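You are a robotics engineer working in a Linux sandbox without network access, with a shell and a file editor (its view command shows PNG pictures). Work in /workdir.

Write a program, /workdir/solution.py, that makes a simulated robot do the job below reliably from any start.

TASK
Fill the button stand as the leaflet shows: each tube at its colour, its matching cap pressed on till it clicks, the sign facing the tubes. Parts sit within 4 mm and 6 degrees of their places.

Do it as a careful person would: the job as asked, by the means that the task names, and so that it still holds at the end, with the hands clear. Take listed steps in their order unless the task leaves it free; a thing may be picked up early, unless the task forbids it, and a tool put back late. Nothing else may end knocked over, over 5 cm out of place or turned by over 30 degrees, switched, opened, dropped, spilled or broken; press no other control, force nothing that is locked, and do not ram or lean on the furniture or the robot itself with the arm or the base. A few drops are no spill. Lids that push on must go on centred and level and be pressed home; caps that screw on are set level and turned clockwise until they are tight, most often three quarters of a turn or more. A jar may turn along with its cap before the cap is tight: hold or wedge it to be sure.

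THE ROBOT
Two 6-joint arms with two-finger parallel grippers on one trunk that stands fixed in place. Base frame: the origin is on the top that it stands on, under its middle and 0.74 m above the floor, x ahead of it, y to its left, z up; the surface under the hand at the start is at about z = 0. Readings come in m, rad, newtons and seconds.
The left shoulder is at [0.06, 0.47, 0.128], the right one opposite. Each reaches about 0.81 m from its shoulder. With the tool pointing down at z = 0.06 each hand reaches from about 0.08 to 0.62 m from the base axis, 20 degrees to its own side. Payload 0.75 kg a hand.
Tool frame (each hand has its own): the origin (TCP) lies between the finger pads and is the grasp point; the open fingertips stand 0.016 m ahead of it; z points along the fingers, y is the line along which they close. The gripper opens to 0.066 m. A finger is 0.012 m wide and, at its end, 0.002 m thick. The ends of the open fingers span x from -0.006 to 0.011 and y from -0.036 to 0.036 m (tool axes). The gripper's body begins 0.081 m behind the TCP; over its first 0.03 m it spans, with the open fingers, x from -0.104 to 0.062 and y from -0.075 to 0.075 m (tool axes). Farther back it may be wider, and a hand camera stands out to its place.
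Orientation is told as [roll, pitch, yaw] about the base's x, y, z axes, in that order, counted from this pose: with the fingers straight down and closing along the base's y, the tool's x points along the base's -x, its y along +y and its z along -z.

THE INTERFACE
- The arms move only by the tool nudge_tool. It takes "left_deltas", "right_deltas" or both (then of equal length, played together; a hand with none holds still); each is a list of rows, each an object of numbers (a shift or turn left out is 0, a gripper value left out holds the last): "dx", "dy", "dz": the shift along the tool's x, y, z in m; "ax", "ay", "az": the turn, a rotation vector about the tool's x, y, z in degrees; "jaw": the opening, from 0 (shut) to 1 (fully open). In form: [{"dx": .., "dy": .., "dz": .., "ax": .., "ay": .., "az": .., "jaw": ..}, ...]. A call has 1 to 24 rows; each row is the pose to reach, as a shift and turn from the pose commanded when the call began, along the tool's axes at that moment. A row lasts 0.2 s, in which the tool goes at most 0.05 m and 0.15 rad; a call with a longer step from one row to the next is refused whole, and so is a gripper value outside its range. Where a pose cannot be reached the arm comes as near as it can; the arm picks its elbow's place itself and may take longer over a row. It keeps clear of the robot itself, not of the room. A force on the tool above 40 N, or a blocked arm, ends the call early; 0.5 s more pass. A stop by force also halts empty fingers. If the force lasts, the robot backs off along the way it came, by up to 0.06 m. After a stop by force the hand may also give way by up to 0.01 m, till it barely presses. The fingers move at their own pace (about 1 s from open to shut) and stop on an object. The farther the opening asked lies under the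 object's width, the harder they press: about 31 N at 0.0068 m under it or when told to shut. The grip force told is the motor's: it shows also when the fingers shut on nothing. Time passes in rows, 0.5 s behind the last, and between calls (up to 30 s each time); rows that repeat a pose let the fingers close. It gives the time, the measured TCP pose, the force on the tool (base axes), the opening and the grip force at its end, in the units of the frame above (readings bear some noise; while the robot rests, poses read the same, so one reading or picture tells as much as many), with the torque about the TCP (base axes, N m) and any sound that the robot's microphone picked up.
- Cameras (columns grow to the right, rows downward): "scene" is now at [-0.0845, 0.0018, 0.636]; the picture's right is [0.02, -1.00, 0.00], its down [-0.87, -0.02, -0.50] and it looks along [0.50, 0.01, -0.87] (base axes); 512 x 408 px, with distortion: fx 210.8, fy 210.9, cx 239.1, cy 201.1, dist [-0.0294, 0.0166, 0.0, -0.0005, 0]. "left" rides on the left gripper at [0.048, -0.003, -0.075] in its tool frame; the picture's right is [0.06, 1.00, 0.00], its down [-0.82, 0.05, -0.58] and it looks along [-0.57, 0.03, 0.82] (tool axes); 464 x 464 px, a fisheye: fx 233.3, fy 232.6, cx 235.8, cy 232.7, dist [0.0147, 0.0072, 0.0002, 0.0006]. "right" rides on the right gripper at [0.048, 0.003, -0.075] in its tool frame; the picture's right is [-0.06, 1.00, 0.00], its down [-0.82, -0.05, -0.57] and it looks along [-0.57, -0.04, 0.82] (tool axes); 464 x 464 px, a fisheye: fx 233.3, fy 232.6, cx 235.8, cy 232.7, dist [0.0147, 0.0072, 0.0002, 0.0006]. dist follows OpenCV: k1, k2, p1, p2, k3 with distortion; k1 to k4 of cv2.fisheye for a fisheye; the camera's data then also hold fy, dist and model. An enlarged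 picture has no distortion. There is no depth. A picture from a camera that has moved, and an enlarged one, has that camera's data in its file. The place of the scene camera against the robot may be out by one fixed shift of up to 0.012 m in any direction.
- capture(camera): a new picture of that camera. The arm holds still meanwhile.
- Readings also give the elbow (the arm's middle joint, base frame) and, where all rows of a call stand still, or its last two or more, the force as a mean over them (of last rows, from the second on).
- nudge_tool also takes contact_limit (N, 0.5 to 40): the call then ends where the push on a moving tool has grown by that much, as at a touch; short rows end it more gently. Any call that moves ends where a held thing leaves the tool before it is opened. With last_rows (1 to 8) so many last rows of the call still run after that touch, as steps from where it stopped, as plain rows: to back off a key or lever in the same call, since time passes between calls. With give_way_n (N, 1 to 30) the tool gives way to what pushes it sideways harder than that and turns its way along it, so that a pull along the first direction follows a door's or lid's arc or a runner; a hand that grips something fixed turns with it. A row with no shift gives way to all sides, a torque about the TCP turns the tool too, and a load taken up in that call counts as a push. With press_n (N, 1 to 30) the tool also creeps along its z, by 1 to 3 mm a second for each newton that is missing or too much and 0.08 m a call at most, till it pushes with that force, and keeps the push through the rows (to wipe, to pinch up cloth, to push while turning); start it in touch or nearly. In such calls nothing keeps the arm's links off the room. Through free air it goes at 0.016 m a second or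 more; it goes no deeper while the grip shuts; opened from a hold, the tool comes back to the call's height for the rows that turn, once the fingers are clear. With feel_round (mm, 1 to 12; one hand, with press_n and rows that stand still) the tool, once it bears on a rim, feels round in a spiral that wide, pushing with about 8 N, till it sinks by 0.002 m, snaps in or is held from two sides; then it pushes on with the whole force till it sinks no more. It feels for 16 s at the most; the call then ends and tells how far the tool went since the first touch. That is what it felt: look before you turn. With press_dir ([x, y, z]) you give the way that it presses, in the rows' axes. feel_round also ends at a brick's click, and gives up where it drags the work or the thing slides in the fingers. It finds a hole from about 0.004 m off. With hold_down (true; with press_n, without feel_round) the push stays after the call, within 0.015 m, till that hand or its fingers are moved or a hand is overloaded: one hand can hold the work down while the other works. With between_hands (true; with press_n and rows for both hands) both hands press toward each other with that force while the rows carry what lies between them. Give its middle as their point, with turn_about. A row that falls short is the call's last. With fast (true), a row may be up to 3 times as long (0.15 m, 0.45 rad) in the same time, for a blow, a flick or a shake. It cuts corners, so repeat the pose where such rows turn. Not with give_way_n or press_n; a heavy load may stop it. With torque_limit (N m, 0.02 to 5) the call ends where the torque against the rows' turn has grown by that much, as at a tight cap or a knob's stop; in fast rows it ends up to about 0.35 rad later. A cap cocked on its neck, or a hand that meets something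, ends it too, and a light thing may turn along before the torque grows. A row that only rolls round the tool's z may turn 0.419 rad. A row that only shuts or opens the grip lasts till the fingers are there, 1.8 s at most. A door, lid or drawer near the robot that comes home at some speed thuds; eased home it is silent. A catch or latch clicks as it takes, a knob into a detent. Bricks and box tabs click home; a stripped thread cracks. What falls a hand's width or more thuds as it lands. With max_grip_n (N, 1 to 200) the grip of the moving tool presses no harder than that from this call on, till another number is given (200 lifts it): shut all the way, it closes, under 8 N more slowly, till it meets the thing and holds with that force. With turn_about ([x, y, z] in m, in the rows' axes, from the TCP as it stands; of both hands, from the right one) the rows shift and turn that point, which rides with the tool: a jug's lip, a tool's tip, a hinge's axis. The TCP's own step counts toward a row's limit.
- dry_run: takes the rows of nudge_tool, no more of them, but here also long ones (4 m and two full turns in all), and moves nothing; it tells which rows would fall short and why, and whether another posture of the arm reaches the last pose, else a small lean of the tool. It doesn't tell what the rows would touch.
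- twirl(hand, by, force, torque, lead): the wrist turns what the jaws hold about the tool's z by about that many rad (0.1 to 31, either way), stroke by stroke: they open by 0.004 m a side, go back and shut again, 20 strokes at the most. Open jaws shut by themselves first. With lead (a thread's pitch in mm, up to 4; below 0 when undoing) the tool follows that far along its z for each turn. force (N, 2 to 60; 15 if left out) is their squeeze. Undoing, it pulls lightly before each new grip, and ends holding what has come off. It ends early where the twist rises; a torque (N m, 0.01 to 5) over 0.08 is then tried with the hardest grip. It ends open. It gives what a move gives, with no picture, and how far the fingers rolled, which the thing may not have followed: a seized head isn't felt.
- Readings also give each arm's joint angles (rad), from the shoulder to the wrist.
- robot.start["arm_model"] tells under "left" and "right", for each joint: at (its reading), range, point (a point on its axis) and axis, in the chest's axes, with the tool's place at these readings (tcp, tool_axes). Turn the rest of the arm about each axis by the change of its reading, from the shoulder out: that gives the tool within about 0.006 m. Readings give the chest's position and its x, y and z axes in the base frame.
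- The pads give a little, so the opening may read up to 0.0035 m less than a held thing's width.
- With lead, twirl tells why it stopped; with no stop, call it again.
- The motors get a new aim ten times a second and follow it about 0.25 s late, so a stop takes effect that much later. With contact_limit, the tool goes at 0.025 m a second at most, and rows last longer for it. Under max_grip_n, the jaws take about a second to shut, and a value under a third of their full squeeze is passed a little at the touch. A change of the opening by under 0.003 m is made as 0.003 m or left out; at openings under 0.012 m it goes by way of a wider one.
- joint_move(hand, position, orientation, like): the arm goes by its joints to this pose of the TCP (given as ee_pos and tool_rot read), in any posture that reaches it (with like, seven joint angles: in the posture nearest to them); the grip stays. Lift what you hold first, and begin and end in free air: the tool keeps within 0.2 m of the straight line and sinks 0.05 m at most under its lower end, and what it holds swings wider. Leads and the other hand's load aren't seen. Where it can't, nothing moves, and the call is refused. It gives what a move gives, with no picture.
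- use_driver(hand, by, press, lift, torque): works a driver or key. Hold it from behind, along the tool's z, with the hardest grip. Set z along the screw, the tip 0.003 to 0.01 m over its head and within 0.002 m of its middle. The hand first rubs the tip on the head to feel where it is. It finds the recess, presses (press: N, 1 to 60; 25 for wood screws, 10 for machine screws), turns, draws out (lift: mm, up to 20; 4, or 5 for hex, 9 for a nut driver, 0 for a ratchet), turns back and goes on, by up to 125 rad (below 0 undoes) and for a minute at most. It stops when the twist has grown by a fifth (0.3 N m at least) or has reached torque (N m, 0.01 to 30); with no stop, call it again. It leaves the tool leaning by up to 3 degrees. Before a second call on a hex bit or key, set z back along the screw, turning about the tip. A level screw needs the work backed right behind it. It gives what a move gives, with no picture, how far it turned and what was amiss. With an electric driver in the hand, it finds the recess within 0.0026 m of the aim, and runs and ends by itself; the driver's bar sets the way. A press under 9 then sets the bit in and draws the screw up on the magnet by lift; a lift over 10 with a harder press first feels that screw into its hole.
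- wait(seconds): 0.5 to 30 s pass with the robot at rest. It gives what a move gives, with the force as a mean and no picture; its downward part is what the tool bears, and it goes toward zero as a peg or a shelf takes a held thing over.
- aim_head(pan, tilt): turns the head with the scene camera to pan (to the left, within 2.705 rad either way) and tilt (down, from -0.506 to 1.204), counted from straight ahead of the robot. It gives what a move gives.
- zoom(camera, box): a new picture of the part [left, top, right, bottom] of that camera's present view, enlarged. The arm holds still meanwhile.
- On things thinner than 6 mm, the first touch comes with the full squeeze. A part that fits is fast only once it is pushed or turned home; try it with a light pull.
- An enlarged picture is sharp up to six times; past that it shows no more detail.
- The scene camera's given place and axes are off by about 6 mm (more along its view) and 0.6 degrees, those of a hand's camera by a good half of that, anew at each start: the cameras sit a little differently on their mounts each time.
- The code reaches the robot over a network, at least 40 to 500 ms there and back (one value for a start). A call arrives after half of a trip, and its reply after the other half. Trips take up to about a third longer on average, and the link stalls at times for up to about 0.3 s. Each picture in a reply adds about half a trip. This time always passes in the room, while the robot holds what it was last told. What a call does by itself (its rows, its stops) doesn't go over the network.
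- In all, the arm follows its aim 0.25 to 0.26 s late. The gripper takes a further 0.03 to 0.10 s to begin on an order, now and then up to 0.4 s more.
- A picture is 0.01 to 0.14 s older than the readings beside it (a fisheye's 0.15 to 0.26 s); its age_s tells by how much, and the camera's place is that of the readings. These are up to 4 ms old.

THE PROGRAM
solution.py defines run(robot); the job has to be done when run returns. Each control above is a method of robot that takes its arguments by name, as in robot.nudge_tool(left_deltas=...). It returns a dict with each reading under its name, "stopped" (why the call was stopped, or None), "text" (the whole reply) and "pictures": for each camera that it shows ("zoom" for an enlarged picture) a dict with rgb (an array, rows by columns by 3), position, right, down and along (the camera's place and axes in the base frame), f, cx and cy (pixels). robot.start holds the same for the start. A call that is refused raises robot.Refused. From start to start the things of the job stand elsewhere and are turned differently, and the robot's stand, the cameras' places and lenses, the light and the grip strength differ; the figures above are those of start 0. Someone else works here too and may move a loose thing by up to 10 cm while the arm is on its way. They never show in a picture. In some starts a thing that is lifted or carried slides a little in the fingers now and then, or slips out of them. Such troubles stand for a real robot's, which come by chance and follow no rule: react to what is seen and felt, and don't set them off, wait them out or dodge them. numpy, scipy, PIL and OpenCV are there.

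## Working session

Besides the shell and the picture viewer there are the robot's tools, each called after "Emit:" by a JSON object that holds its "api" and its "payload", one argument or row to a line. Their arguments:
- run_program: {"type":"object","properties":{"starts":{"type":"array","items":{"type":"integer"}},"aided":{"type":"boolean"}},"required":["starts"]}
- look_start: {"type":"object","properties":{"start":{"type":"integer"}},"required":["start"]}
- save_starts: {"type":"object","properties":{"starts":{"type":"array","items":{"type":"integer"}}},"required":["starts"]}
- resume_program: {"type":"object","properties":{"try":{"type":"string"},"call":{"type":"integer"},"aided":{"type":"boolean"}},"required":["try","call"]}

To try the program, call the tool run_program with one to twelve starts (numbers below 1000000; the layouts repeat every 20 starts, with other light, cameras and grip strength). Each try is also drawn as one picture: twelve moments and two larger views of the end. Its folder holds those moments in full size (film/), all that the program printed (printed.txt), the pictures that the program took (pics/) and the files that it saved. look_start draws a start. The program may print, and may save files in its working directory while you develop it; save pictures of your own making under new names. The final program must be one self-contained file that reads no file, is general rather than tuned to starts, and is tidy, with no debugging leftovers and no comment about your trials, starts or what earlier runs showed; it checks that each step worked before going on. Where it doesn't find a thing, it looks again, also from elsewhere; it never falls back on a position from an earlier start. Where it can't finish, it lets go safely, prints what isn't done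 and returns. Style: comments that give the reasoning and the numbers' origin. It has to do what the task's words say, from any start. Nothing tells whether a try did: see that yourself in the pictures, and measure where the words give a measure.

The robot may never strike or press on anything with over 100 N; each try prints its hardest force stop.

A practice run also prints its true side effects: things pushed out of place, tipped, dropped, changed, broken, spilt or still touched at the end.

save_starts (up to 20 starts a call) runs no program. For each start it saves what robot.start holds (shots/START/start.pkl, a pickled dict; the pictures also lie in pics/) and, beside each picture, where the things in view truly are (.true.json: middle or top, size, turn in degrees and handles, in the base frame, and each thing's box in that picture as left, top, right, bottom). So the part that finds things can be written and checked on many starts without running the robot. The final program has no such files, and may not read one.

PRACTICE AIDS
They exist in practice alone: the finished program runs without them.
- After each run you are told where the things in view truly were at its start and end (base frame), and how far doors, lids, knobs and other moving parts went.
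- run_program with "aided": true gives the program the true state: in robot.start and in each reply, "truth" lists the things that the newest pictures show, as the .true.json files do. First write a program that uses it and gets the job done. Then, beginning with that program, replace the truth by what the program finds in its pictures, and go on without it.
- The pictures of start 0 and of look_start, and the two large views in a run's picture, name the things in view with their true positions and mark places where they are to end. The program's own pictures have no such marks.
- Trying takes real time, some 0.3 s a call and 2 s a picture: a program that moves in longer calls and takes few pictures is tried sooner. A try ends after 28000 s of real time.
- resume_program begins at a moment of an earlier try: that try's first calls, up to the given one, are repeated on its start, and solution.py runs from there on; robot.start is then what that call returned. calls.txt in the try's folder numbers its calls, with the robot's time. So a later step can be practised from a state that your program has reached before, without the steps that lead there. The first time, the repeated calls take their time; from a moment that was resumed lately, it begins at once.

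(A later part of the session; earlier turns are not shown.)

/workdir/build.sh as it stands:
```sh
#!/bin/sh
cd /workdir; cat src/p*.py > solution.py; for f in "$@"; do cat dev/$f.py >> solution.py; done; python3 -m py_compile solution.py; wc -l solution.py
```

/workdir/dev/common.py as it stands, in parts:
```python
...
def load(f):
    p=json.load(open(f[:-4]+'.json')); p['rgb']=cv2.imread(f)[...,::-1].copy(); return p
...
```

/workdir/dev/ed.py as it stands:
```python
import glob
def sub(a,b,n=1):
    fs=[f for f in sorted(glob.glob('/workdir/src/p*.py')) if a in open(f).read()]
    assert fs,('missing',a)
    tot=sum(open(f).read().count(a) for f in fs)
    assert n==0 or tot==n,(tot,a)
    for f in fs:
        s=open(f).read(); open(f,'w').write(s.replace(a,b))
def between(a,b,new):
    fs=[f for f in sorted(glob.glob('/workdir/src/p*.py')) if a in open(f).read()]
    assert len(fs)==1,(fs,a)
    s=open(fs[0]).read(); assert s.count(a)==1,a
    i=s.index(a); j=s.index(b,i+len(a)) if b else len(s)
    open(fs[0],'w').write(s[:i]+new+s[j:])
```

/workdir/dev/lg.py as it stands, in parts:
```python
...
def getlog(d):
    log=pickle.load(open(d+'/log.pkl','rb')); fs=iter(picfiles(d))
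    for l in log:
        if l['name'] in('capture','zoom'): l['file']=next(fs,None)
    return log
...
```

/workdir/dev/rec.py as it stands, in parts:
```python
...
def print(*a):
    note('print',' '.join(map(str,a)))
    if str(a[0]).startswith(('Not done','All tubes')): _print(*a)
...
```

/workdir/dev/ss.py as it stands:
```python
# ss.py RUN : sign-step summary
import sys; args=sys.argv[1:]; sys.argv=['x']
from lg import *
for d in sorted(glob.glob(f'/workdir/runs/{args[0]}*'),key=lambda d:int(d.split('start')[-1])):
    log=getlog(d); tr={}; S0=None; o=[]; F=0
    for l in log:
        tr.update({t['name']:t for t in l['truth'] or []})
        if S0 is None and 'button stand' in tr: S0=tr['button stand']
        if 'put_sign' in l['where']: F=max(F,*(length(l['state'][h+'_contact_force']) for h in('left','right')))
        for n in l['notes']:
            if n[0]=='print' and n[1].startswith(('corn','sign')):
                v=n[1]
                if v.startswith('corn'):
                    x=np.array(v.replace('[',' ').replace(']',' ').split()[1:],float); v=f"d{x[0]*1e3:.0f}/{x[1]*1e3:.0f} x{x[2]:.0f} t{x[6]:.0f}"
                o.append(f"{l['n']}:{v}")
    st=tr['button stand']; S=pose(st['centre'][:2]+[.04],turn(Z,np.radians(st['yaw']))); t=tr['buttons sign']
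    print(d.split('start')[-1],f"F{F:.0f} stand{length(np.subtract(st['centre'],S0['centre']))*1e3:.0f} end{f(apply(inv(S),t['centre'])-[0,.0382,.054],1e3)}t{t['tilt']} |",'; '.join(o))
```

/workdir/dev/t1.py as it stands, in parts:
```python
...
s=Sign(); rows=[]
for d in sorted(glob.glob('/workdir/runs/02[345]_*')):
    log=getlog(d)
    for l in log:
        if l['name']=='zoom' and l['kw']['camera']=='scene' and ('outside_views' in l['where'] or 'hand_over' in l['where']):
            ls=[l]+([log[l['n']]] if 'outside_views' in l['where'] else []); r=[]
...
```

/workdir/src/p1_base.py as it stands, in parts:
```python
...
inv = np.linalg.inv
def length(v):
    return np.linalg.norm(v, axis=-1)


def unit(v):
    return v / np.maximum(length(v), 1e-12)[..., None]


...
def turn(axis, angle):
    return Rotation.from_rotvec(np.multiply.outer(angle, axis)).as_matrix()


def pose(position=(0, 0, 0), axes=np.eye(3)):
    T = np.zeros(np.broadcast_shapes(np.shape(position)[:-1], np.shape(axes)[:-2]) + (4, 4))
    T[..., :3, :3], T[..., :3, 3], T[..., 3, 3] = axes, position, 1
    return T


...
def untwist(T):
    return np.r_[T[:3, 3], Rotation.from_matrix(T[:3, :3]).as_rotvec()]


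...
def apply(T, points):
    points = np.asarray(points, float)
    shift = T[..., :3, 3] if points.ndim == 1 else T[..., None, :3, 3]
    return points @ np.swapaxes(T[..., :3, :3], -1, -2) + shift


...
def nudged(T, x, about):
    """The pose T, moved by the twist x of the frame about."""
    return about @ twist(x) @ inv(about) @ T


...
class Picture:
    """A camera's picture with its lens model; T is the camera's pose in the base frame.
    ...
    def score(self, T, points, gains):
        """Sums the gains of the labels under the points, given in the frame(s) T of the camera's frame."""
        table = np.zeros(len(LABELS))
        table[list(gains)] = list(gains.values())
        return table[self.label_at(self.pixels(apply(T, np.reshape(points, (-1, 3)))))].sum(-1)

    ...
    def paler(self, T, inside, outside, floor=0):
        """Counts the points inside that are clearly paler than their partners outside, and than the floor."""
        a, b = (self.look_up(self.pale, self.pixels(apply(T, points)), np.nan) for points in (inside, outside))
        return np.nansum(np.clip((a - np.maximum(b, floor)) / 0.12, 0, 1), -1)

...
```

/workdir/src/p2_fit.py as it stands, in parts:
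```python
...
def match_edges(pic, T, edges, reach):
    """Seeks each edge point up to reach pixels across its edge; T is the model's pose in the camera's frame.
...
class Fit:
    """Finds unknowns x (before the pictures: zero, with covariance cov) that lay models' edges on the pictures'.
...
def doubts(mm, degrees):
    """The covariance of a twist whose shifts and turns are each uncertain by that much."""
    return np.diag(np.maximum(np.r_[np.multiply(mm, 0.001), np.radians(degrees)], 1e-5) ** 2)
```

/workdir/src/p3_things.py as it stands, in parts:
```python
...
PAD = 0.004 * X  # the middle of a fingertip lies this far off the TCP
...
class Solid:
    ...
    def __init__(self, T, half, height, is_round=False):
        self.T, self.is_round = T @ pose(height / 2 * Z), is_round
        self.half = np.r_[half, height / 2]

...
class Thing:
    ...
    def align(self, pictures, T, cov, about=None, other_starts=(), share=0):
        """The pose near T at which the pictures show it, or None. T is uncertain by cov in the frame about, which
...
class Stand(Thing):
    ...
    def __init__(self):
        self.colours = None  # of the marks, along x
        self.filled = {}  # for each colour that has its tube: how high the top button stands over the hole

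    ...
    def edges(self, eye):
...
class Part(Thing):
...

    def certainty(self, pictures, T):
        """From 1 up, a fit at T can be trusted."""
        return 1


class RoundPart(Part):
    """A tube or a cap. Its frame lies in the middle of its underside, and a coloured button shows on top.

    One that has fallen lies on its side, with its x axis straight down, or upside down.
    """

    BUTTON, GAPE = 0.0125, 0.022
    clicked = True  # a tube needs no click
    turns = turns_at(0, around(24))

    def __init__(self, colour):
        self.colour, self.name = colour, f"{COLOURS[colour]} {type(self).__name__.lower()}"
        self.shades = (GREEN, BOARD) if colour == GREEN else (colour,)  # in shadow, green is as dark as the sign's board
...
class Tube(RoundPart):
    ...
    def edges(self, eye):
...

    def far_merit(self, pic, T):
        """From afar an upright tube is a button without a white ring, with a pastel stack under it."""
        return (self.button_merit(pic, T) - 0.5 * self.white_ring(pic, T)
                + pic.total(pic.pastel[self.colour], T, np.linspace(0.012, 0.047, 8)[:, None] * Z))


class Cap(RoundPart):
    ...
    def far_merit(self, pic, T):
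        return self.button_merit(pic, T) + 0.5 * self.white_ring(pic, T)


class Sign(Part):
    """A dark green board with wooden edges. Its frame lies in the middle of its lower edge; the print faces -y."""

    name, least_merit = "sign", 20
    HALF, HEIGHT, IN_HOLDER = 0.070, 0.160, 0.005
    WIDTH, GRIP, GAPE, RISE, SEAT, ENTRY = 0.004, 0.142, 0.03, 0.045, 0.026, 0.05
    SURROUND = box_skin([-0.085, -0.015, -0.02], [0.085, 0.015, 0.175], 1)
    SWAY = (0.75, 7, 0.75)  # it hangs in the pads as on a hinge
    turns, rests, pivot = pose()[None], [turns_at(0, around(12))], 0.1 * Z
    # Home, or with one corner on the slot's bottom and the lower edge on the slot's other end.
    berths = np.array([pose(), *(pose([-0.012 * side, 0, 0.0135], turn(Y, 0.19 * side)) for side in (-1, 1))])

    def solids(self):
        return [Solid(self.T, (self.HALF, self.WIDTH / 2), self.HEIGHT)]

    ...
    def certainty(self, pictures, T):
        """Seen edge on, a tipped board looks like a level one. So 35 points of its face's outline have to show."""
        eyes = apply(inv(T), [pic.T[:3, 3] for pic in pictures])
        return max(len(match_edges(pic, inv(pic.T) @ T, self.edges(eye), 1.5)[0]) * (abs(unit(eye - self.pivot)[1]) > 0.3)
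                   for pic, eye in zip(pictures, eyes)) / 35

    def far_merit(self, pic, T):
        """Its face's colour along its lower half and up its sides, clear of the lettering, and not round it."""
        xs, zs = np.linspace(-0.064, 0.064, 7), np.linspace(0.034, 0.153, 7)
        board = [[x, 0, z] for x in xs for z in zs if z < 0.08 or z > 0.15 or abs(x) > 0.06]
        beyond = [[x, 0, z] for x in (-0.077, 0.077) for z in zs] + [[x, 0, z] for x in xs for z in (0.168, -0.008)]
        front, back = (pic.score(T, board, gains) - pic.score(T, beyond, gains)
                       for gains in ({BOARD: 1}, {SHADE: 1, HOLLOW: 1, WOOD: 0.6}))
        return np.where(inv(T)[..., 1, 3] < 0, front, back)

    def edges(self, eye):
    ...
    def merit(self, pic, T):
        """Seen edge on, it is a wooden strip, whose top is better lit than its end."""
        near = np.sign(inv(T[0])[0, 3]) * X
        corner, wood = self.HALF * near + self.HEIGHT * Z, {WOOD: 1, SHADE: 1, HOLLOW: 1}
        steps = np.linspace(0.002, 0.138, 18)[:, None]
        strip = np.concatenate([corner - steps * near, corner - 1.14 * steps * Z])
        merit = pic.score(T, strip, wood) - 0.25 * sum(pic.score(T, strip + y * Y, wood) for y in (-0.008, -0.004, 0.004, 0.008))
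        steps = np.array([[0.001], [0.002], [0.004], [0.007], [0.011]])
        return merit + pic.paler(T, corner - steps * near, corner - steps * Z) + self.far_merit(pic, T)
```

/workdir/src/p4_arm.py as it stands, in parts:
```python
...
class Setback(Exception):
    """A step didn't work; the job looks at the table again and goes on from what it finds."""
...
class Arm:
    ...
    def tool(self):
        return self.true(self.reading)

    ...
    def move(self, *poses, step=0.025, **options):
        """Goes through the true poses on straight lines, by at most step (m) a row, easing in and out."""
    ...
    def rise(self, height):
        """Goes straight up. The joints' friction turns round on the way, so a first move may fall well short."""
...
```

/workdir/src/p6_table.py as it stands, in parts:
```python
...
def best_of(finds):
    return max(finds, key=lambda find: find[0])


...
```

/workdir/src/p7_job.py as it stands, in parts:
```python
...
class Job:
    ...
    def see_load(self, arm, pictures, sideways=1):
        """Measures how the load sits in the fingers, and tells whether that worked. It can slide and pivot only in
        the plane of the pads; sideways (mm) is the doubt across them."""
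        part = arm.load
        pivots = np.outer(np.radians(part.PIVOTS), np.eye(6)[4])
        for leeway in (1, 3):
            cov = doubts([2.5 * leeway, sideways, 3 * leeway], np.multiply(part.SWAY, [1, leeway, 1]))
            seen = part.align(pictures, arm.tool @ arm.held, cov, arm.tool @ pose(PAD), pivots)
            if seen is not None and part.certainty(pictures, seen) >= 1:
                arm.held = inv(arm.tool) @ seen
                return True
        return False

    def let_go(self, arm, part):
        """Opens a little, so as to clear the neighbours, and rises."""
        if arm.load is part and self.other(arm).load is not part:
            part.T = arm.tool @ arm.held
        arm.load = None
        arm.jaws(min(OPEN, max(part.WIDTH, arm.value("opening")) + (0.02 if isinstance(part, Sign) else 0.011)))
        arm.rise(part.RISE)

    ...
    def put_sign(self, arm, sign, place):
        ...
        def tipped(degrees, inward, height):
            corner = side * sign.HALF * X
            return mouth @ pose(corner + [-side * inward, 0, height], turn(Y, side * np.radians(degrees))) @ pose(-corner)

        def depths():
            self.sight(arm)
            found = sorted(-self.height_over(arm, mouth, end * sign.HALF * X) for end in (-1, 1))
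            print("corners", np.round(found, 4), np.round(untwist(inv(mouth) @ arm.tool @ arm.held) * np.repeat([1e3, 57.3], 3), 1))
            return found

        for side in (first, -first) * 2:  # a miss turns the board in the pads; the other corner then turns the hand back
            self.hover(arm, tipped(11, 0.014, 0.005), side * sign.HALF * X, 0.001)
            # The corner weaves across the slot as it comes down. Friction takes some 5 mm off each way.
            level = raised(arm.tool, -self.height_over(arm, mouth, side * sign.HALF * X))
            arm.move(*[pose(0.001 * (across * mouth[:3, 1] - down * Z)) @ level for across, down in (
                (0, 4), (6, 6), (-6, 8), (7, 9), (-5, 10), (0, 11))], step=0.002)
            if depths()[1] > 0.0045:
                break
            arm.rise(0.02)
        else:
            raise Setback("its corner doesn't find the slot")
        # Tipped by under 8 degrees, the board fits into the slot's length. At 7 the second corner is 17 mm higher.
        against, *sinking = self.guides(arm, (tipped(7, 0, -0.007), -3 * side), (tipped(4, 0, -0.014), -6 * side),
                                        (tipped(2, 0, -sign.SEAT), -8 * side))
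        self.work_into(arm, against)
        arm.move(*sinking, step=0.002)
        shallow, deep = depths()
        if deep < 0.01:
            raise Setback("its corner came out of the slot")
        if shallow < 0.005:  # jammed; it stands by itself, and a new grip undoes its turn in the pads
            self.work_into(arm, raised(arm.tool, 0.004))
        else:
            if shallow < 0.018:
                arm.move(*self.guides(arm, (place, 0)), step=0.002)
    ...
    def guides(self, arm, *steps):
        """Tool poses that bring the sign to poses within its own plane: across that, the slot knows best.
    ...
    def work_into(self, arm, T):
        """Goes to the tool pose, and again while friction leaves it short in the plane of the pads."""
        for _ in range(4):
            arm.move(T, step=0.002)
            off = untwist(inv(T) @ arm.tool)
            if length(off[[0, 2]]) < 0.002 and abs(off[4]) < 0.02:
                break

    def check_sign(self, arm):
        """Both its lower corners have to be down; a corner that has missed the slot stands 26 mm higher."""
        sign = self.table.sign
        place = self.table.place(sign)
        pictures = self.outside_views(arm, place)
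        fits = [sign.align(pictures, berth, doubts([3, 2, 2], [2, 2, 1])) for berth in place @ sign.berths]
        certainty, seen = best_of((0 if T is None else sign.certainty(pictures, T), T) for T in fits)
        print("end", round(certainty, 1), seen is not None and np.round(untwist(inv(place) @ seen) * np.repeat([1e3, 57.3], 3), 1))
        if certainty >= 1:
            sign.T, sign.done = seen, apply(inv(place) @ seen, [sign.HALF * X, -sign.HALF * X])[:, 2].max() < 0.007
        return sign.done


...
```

View /workdir/view/a.png

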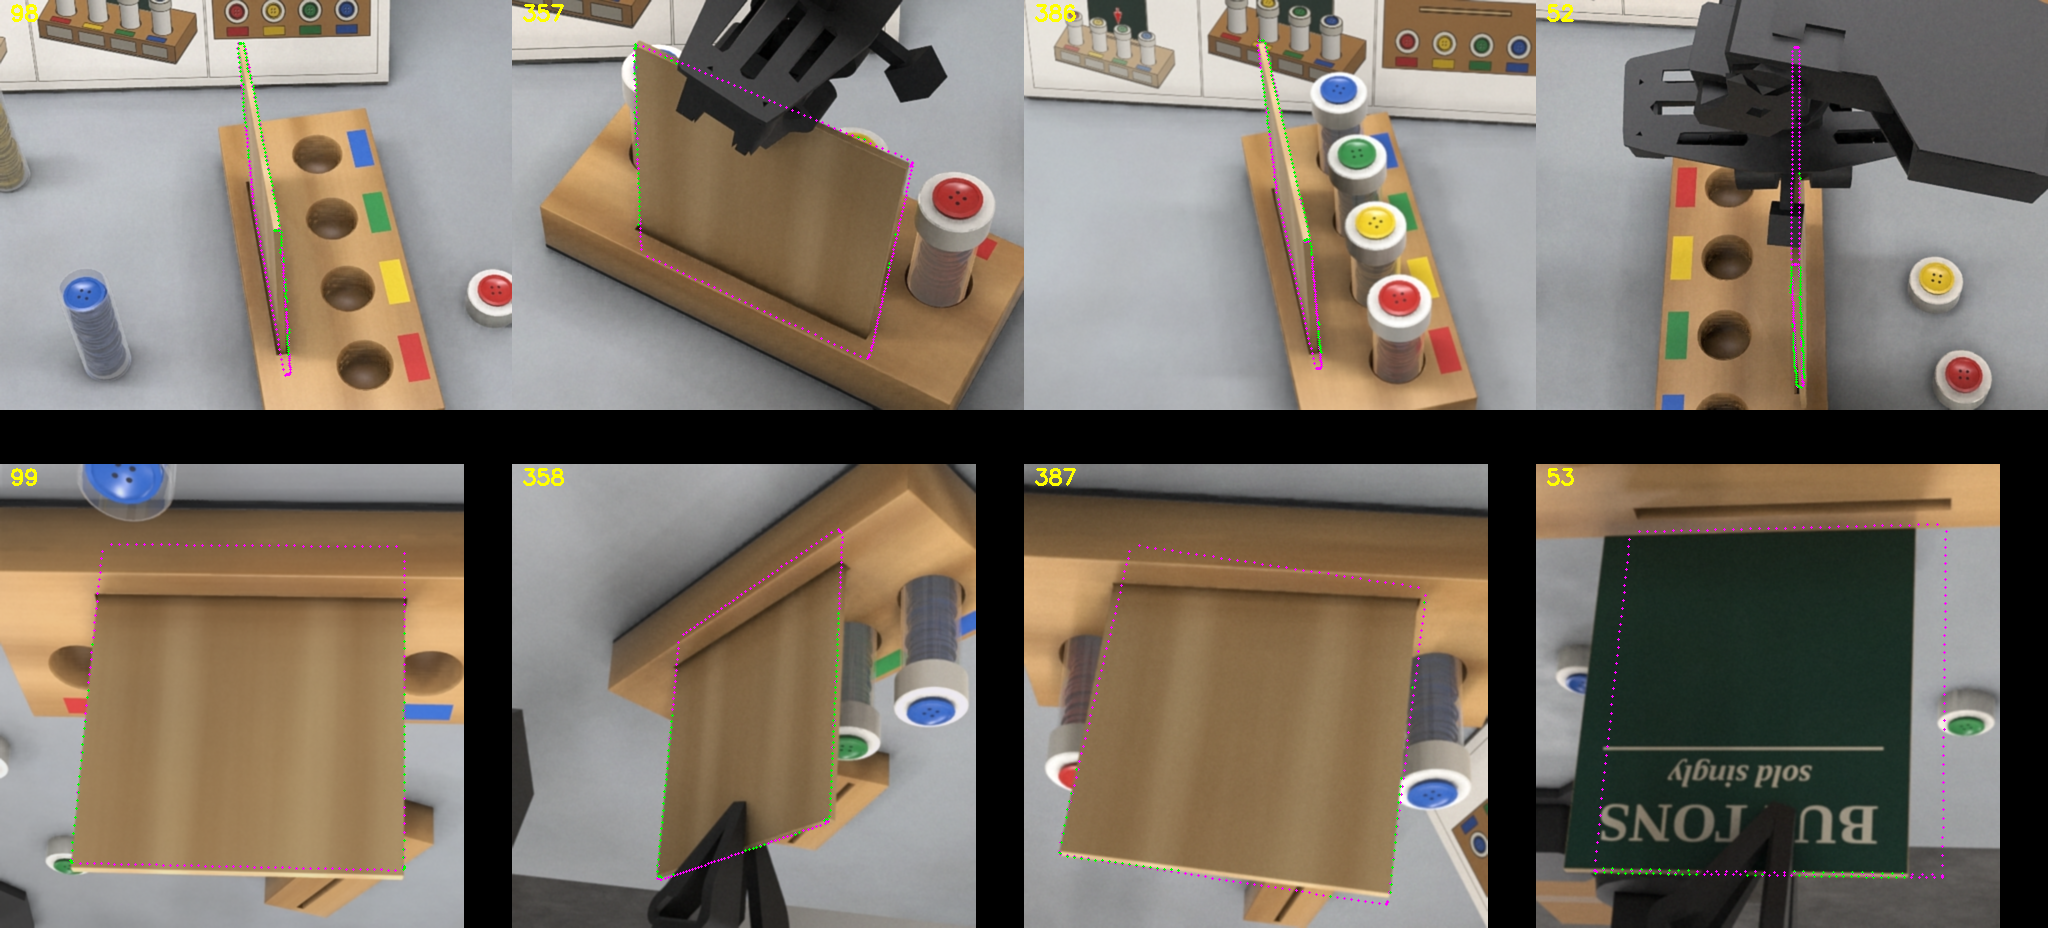

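```bash
cd /workdir/dev; cat > sb0.py <<'E'
from dr import *
out=[]
for d in sorted(glob.glob('/workdir/runs/02[345]_*')):
    log=getlog(d); tr={}
    for l in log:
        tr.update({t['name']:t for t in l['truth'] or []})
        if l['name']=='zoom' and l['kw']['camera']=='scene' and 'outside_views' in l['where']:
            ls=[l,log[l['n']]]; tr.update({t['name']:t for t in ls[1]['truth'] or []})
            fs=[[x[1] for x in k['notes'] if x[0]=='fit' and x[1]['thing']=='sign'] for k in ls]
            if not fs[0]: continue
            i=int(np.argmax([b['hits'] for b in fs[0]]))
            st=tr['button stand']; S=pose(st['centre'][:2]+[.04],turn(Z,np.radians(st['yaw']))); t=tr['buttons sign']
            c=apply(l['stand']@inv(S),t['centre'])
            A=[a for a in l['arms'].values() if a['load']]
            out.append(dict(run=d[-12:].replace('_start',':'),n=l['n'],files=[k['file'] for k in ls],whites=[F[i]['white'] for F in fs],cams=[F[i]['cam'] for F in fs],T=fs[0][i]['T'],T0=fs[0][0]['cam']@fs[0][0]['C0'],c=c,tilt=t['tilt'],tool=A[0]['tool'] if A else None,stand=l['stand']))
pickle.dump(out,open('signs.pkl','wb'))
e=np.array([o['T'][:3,:3].T@(apply(o['T'],.08*Z)-o['c']) for o in out])*1e3
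print(len(out),np.percentile(e,[2,10,50,90,98],axis=0).round(1).T)
E
python3 sb0.py
cat > sb1.py <<'E'
from dr import *
from multiprocessing import Pool
import time
L=[o for o in pickle.load(open('signs.pkl','rb')) if o['tool'] is not None]
L=[o for k,o in enumerate(L) if k%2==0 or o['run']=='025:125']
exec(open('sbv.py').read())
def see(pics,T,tool):
    s=Sign(); pivots=np.outer(np.radians(s.PIVOTS),np.eye(6)[4])
    for leeway in LEE:
        cov=doubts([2.5*leeway,1.5,3*leeway],np.multiply(s.SWAY,[1,leeway,1]))
        seen=s.align(pics,T,cov,tool@pose(PAD),pivots)
        if seen is not None and s.certainty(pics,seen)>=1: return seen
def one(o):
    pics=[Picture(load(f),w) for f,w in zip(o['files'],o['whites'])]
    for p,c in zip(pics,o['cams']): p.T=c
    G=o['T'].copy(); G=pose(G[:3,:3]@(G[:3,:3].T@(o['c']-apply(G,.08*Z))*[1,0,1]))@G
    rng=np.random.default_rng(o['n']); r=[]
    for k in range(2):
        T=o['T0'] if k==0 else nudged(G,rng.normal(0,1,6)*[.006,.0007,.008,0,.08,0],o['tool']@pose(PAD))
        t=time.time(); S=see(pics,T,o['tool']); t=time.time()-t
        r.append([np.nan]*4+[t] if S is None else [*(S[:3,:3].T@(apply(S,.08*Z)-o['c'])*1e3),np.degrees(np.arccos(S[2,2]))-o['tilt'],t])
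    return r
R=np.array(Pool(2).map(one,L,4))
for k in range(2):
    r=R[:,k]; e=np.maximum(abs(r[:,[0,2]]).max(1),abs(r[:,3])*1.4)
    print(len(r),'none',np.isnan(e).sum(),'>3',(e>3).sum(),'>5',(e>5).sum(),'med',np.nanmedian(abs(r[:,:4]),0).round(1),'t',r[:,4].mean().round(1),[(o['run'][-3:],o['n'],x[[0,2,3]].round().tolist()) for o,x,q in zip(L,r,e) if not q<=5][:7])
E
echo 'LEE=(1,3)' > sbv.py; time python3 sb1.py
```

```text
168 [[ -2.7  -2.2  -0.3   0.7   1. ]
 [ -2.1  -1.4   0.    1.    3.5]
 [-22.   -0.3   0.7   1.8   2.7]]
81 none 1 >3 7 >5 6 med [0.6 0.5 0.8 0.3] t 0.6 [('125', 335, [-3.0, -14.0, -1.0]), ('125', 339, [nan, nan, nan]), ('125', 357, [-3.0, -25.0, -1.0]), ('125', 363, [-2.0, -23.0, -1.0]), ('125', 368, [-2.0, -23.0, -1.0]), ('125', 374, [-3.0, -20.0, 1.0]), ('125', 378, [-3.0, -20.0, 0.0])]
81 none 2 >3 19 >5 15 med [0.7 0.7 0.7 0.3] t 0.6 [('107', 90, [nan, nan, nan]), ('112', 63, [11.0, -0.0, -1.0]), ('113', 58, [1.0, 17.0, -0.0]), ('116', 65, [15.0, 2.0, 0.0]), ('116', 86, [nan, nan, nan]), ('117', 58, [0.0, 22.0, -0.0]), ('123', 522, [-3.0, 18.0, 0.0])]
real	0m52.469s
user	1m39.578s
sys	0m0.554s
```

```bash
cd /workdir/dev; cat > sbv.py <<'E'
V=sys.argv[1]
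LEE=(1,3) if 'L' not in V else (3,)
def face_merit(self,pic,T):
    def border(by):
        return [[x,0,self.HEIGHT+by] for x in np.linspace(-.06,.06,9)]+[[s*(self.HALF+by),0,z] for s in(-1,1) for z in np.linspace(.04,.15,9)]
    front,back=(sum(pic.score(T,border(-by),g)-pic.score(T,border(by),g) for by in(.0015,.004,.012)) for g in({BOARD:1},{SHADE:1,HOLLOW:1,WOOD:1}))
    return np.where(inv(T)[...,1,3]<0,front,back)/2
if 'M' in V:
    m0=Sign.merit; Sign.merit=lambda s,p,T:m0(s,p,T)+face_merit(s,p,T)
def cert(self,pictures,T):
    best=0
    for pic in pictures:
        eye=apply(inv(T),pic.T[:3,3])
        if abs(unit(eye-self.pivot)[1])>.3:
            p=match_edges(pic,inv(pic.T)@T,self.edges(eye),1.5)[0]
            best=max(best,min(np.sum(p[:,2]>self.HEIGHT-.0005)/12,np.sum(abs(p[:,0])>self.HALF-.0005)/20))
    return best
Sign.certainty=cert
if 'R' in V: Fit.__init__.__defaults__=((12,8,5,3,2),)
E
for v in - M ML MR MLR; do echo $v; python3 sb1.py $v; done
```

```text
-
81 none 6 >3 2 >5 1 med [0.6 0.5 0.7 0.3] t 0.7 [('125', 335, [-3.0, -14.0, -1.0]), ('125', 339, [nan, nan, nan]), ('125', 357, [nan, nan, nan]), ('125', 363, [nan, nan, nan]), ('125', 368, [nan, nan, nan]), ('125', 374, [nan, nan, nan]), ('125', 378, [nan, nan, nan])]
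81 none 8 >3 3 >5 0 med [0.6 0.6 0.6 0.3] t 0.8 [('107', 90, [nan, nan, nan]), ('116', 86, [nan, nan, nan]), ('123', 522, [nan, nan, nan]), ('125', 335, [nan, nan, nan]), ('125', 339, [nan, nan, nan]), ('125', 357, [nan, nan, nan]), ('125', 374, [nan, nan, nan])]
M
81 none 4 >3 1 >5 0 med [0.6 0.5 0.8 0.3] t 0.9 [('125', 339, [nan, nan, nan]), ('125', 357, [nan, nan, nan]), ('125', 363, [nan, nan, nan]), ('125', 368, [nan, nan, nan])]
81 none 2 >3 2 >5 1 med [0.7 0.7 0.6 0.3] t 0.9 [('112', 77, [0.0, -28.0, -1.0]), ('125', 339, [nan, nan, nan]), ('125', 357, [nan, nan, nan])]
ML
81 none 4 >3 1 >5 0 med [0.6 0.5 0.8 0.3] t 0.8 [('125', 339, [nan, nan, nan]), ('125', 357, [nan, nan, nan]), ('125', 363, [nan, nan, nan]), ('125', 368, [nan, nan, nan])]
81 none 3 >3 1 >5 0 med [0.6 0.7 0.6 0.3] t 0.8 [('107', 90, [nan, nan, nan]), ('125', 339, [nan, nan, nan]), ('125', 357, [nan, nan, nan])]
MR
81 none 3 >3 6 >5 2 med [0.6 0.6 0.7 0.3] t 1.1 [('107', 90, [1.0, 5.0, 3.0]), ('125', 339, [-4.0, -30.0, -3.0]), ('125', 357, [nan, nan, nan]), ('125', 363, [nan, nan, nan]), ('125', 368, [nan, nan, nan])]
81 none 2 >3 3 >5 1 med [0.6 0.6 0.7 0.3] t 1.0 [('112', 77, [0.0, -28.0, -1.0]), ('125', 339, [nan, nan, nan]), ('125', 357, [nan, nan, nan])]
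MLR
81 none 3 >3 6 >5 1 med [0.6 0.6 0.8 0.3] t 1.0 [('125', 339, [-4.0, -30.0, -3.0]), ('125', 357, [nan, nan, nan]), ('125', 363, [nan, nan, nan]), ('125', 368, [nan, nan, nan])]
81 none 3 >3 3 >5 0 med [0.6 0.6 0.6 0.3] t 1.1 [('107', 90, [nan, nan, nan]), ('125', 339, [nan, nan, nan]), ('125', 357, [nan, nan, nan])]
```

```bash
cd /workdir/dev; python3 - <<'E'
from ed import *
between('''    def certainty(self, pictures, T):
        """Seen edge on''','''    def far_merit(self, pic, T):
        """Its face's colour''','''    def certainty(self, pictures, T):
        """Seen edge on, a tipped board looks like a level one. So one picture of its face has to show its top and
        its sides, by more points than the grain of wood matches by chance."""
        best = 0
        for pic in pictures:
            eye = apply(inv(T), pic.T[:3, 3])
            if abs(unit(eye - self.pivot)[1]) > 0.3:
                x, _, z = match_edges(pic, inv(pic.T) @ T, self.edges(eye), 1.5)[0].T
                best = max(best, min(np.isclose(z, self.HEIGHT).sum() / 12, np.isclose(abs(x), self.HALF).sum() / 20))
        return best

    def face_merit(self, pic, T, inside, outside):
        front, back = (pic.score(T, inside, gains) - pic.score(T, outside, gains)
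                       for gains in ({BOARD: 1}, {SHADE: 1, HOLLOW: 1, WOOD: 0.6}))
        return np.where(inv(T)[..., 1, 3] < 0, front, back)

''')
sub('''        front, back = (pic.score(T, board, gains) - pic.score(T, beyond, gains)
                       for gains in ({BOARD: 1}, {SHADE: 1, HOLLOW: 1, WOOD: 0.6}))
        return np.where(inv(T)[..., 1, 3] < 0, front, back)
''','''        return self.face_merit(pic, T, board, beyond)
''')
sub('''        """Seen edge on, it is a wooden strip, whose top is better lit than its end."""
''','''        """Seen edge on, it is a wooden strip, whose top is better lit than its end. Else its face's border counts."""
        def border(way):
            return [point for by in way * np.array([0.0015, 0.004, 0.012]) for s in np.linspace(-1, 1, 9)
                    for point in ([0.06 * s, 0, self.HEIGHT + by], *([side * (self.HALF + by), 0, 0.095 + 0.055 * s] for side in (-1, 1)))]

''')
sub('''        return merit + pic.paler(T, corner - steps * near, corner - steps * Z) + self.far_merit(pic, T)''',
'''        merit += pic.paler(T, corner - steps * near, corner - steps * Z)
        return merit + self.far_merit(pic, T) + self.face_merit(pic, T, border(-1), border(1)) / 2''')
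sub('''    def certainty(self, pictures, T):
        """From 1 up, a fit at T can be trusted."""
        return 1
''','''    def certainty(self, pictures, T):
        """From 1 up, a fit at T can be trusted."""
        return 1

    def surest(self, pictures, fits):
        """The most certain of the poses that were found, or None if none can be trusted."""
        certainty, T = best_of((0 if T is None else self.certainty(pictures, T), T) for T in fits)
        return T if certainty >= 1 else None
''')
between('''        for leeway in (1, 3):
            cov = doubts([2.5 * leeway, sideways''','''    def let_go(''','''        covs = [doubts([2.5 * leeway, sideways, 3 * leeway], np.multiply(part.SWAY, [1, leeway, 1])) for leeway in (1, 3)]
        seen = part.surest(pictures, [part.align(pictures, arm.tool @ arm.held, cov, arm.tool @ pose(PAD), pivots) for cov in covs])
        if seen is not None:
            arm.held = inv(arm.tool) @ seen
        return seen is not None

''')
between('''        fits = [sign.align(pictures, berth''','''            sign.T, sign.done = seen, apply(inv(place)''','''        seen = sign.surest(pictures, [sign.align(pictures, berth, doubts([3, 2, 2], [2, 2, 1])) for berth in place @ sign.berths])
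        print("end", seen is not None and np.round(untwist(inv(place) @ seen) * np.repeat([1e3, 57.3], 3), 1))
        if seen is not None:
''')
sub('''[0.085, 0.015, 0.175], 1)''','''[0.085, 0.015, 0.19], 1)''')
between('''            if depths()[1] > 0.0045:
                break
''','''        arm.move(*sinking, step=0.002)''','''            deep = depths()[1]
            if deep > 0.0045:
                # Tipped by under 8 degrees, the board fits into the slot's length. At 7 the other corner is 17 mm higher.
                against, *sinking = self.guides(arm, (tipped(7, 0, -np.clip(deep, 0.007, 0.013)), -3 * side),
                                                (tipped(4, 0, -0.016), -6 * side), (tipped(2, 0, -sign.SEAT), -8 * side))
                self.work_into(arm, against)
                if depths()[1] > 0.003:
                    break
            arm.rise(0.02)
        else:
            raise Setback("its corner doesn't find the slot")
''')
E
python3 - <<'E'
s=open('sb1.py').read()
a=s.index("    for leeway in LEE:"); b=s.index("def one(")
s=s[:a]+"    return s.surest(pics,[s.align(pics,T,doubts([2.5*l,1.5,3*l],np.multiply(s.SWAY,[1,l,1])),tool@pose(PAD),pivots) for l in (1,3)])\n"+s[b:]
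s=s.replace("exec(open('sbv.py').read())\n","")
open('sb1.py','w').write(s)
E
python3 sb1.py; python3 cb3.py | cut -c1-200; cd ..; ./build.sh rec
```

```text
81 none 5 >3 1 >5 0 med [0.6 0.5 0.8 0.3] t 1.5 [('125', 339, [nan, nan, nan]), ('125', 357, [nan, nan, nan]), ('125', 363, [nan, nan, nan]), ('125', 374, [nan, nan, nan]), ('125', 378, [nan, nan, nan])]
81 none 3 >3 1 >5 0 med [0.6 0.6 0.6 0.3] t 1.5 [('107', 90, [nan, nan, nan]), ('125', 339, [nan, nan, nan]), ('125', 357, [nan, nan, nan])]
grasp 420 fail 0 d [-1.2 -0.6 -0.2  0.2  7.8] perp [0.1 0.3 2. ] repeat [0.1 0.3 0.5 1. ] sh [0.81 0.83 0.88 0.96]
sight 259 fail 0 d [-0.9 -0.4  0.1  0.8  1.8] perp [0.3 0.5 1.4] repeat [0.1 0.4 0.8 6.8] sh [0.55 0.67 0.85 0.92]
check 104 fail 0 d [-0.8 -0.5 -0.2  0.2  0.8] perp [0.1 0.2 0.3] repeat [0.1 0.3 0.9 1.1] sh [0.85 0.87 0.9  0.96]
[('01812', 343, [4.0, 4.0]), ('025123', 208, [7.0, 7.0]), ('025123', 210, [7.0, 7.0]), ('025123', 213, [8.0, 8.0]), ('025123', 268, [3.0, -0.0]), ('025123', 284, [8.0, 8.0]), ('025123', 335, [1.0, 4.0
1884 solution.py
```

Emit:
{"api": "run_program", "payload": {
  "starts": [125],
  "aided": true
}}

```text
start 125: the program ran to its end; ended at 757 s after 393 calls; force stops 0; side effects: none; picture: runs/026_start125/film.png
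truly, at the start (base frame, m): button stand middle [0.373, 0.026, 0.02], turned 13.0 degrees; red button tube middle [0.312, 0.306, 0.045], turned -133.0 degrees; yellow button tube middle [0.384, 0.295, 0.045], turned 89.0 degrees; green button tube middle [0.299, 0.217, 0.045], turned -4.0 degrees; blue button tube middle [0.442, 0.17, 0.045], turned -175.0 degrees; buttons sign middle [0.48, -0.265, 0.085], turned -89.0 degrees; red button cap middle [0.305, -0.103, 0.01], turned -55.0 degrees; yellow button cap middle [0.121, -0.078, 0.01], turned 152.0 degrees; green button cap middle [0.212, -0.282, 0.01], turned -91.0 degrees; blue button cap middle [0.305, -0.181, 0.01], turned 21.0 degrees; leaflet middle [0.638, 0.072, 0.133], turned -94.0 degrees; sign holder middle [0.48, -0.265, 0.015], turned -89.0 degrees; purple sieve middle [0.385, 0.558, 0.012], turned 35.0 degrees; orange sieve middle [0.26, 0.558, 0.012], turned -65.0 degrees
truly, at the end (base frame, m): button stand middle [0.373, 0.026, 0.02], turned 13.0 degrees; red button tube middle [0.291, -0.005, 0.059], turned -165.0 degrees; yellow button tube middle [0.348, 0.008, 0.059], turned 17.0 degrees; green button tube middle [0.404, 0.021, 0.059], turned 24.0 degrees; blue button tube middle [0.461, 0.034, 0.059], turned -146.0 degrees; buttons sign middle [0.366, 0.063, 0.094], turned 13.0 degrees; red button cap middle [0.291, -0.005, 0.1], turned -73.0 degrees; yellow button cap middle [0.348, 0.008, 0.1], turned -120.0 degrees; green button cap middle [0.404, 0.021, 0.1], turned -168.0 degrees; blue button cap middle [0.461, 0.034, 0.1], turned 64.0 degrees; orange sieve middle [0.26, 0.558, 0.012], turned -65.0 degrees; purple sieve middle [0.385, 0.558, 0.012], turned 35.0 degrees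; sign holder middle [0.48, -0.265, 0.015], turned -89.0 degrees; catch pan middle [0.26, 0.688, 0.012], turned -90.0 degrees; green sieve middle [0.385, 0.688, 0.012], turned -15.0 degrees; bead funnel middle [0.495, 0.71, 0.035], turned -90.0 degrees
All tubes, caps and the sign are in place.
```

```bash
cd /workdir/dev; python3 sm.py 026; python3 ss.py 026
```

```text
026_start125 393 snaps 4  tube[0.3 0.6 0.2 0.5] t0 cap[0.4 0.7 0.3 0.6] t0 sign[1.5 -0.6 0.0] t0 
     81:yellow tube: the yellow tube left the fingers
     338:sign: the right arm has no free way
125 F6 stand0 end[1.5 -0.6 0.0]t0 | 338:sign: the right arm has no free way; 376:d-12/15 x13 t-11; 380:d-4/14 x1 t-7; 384:d19/24 x1 t-2
```

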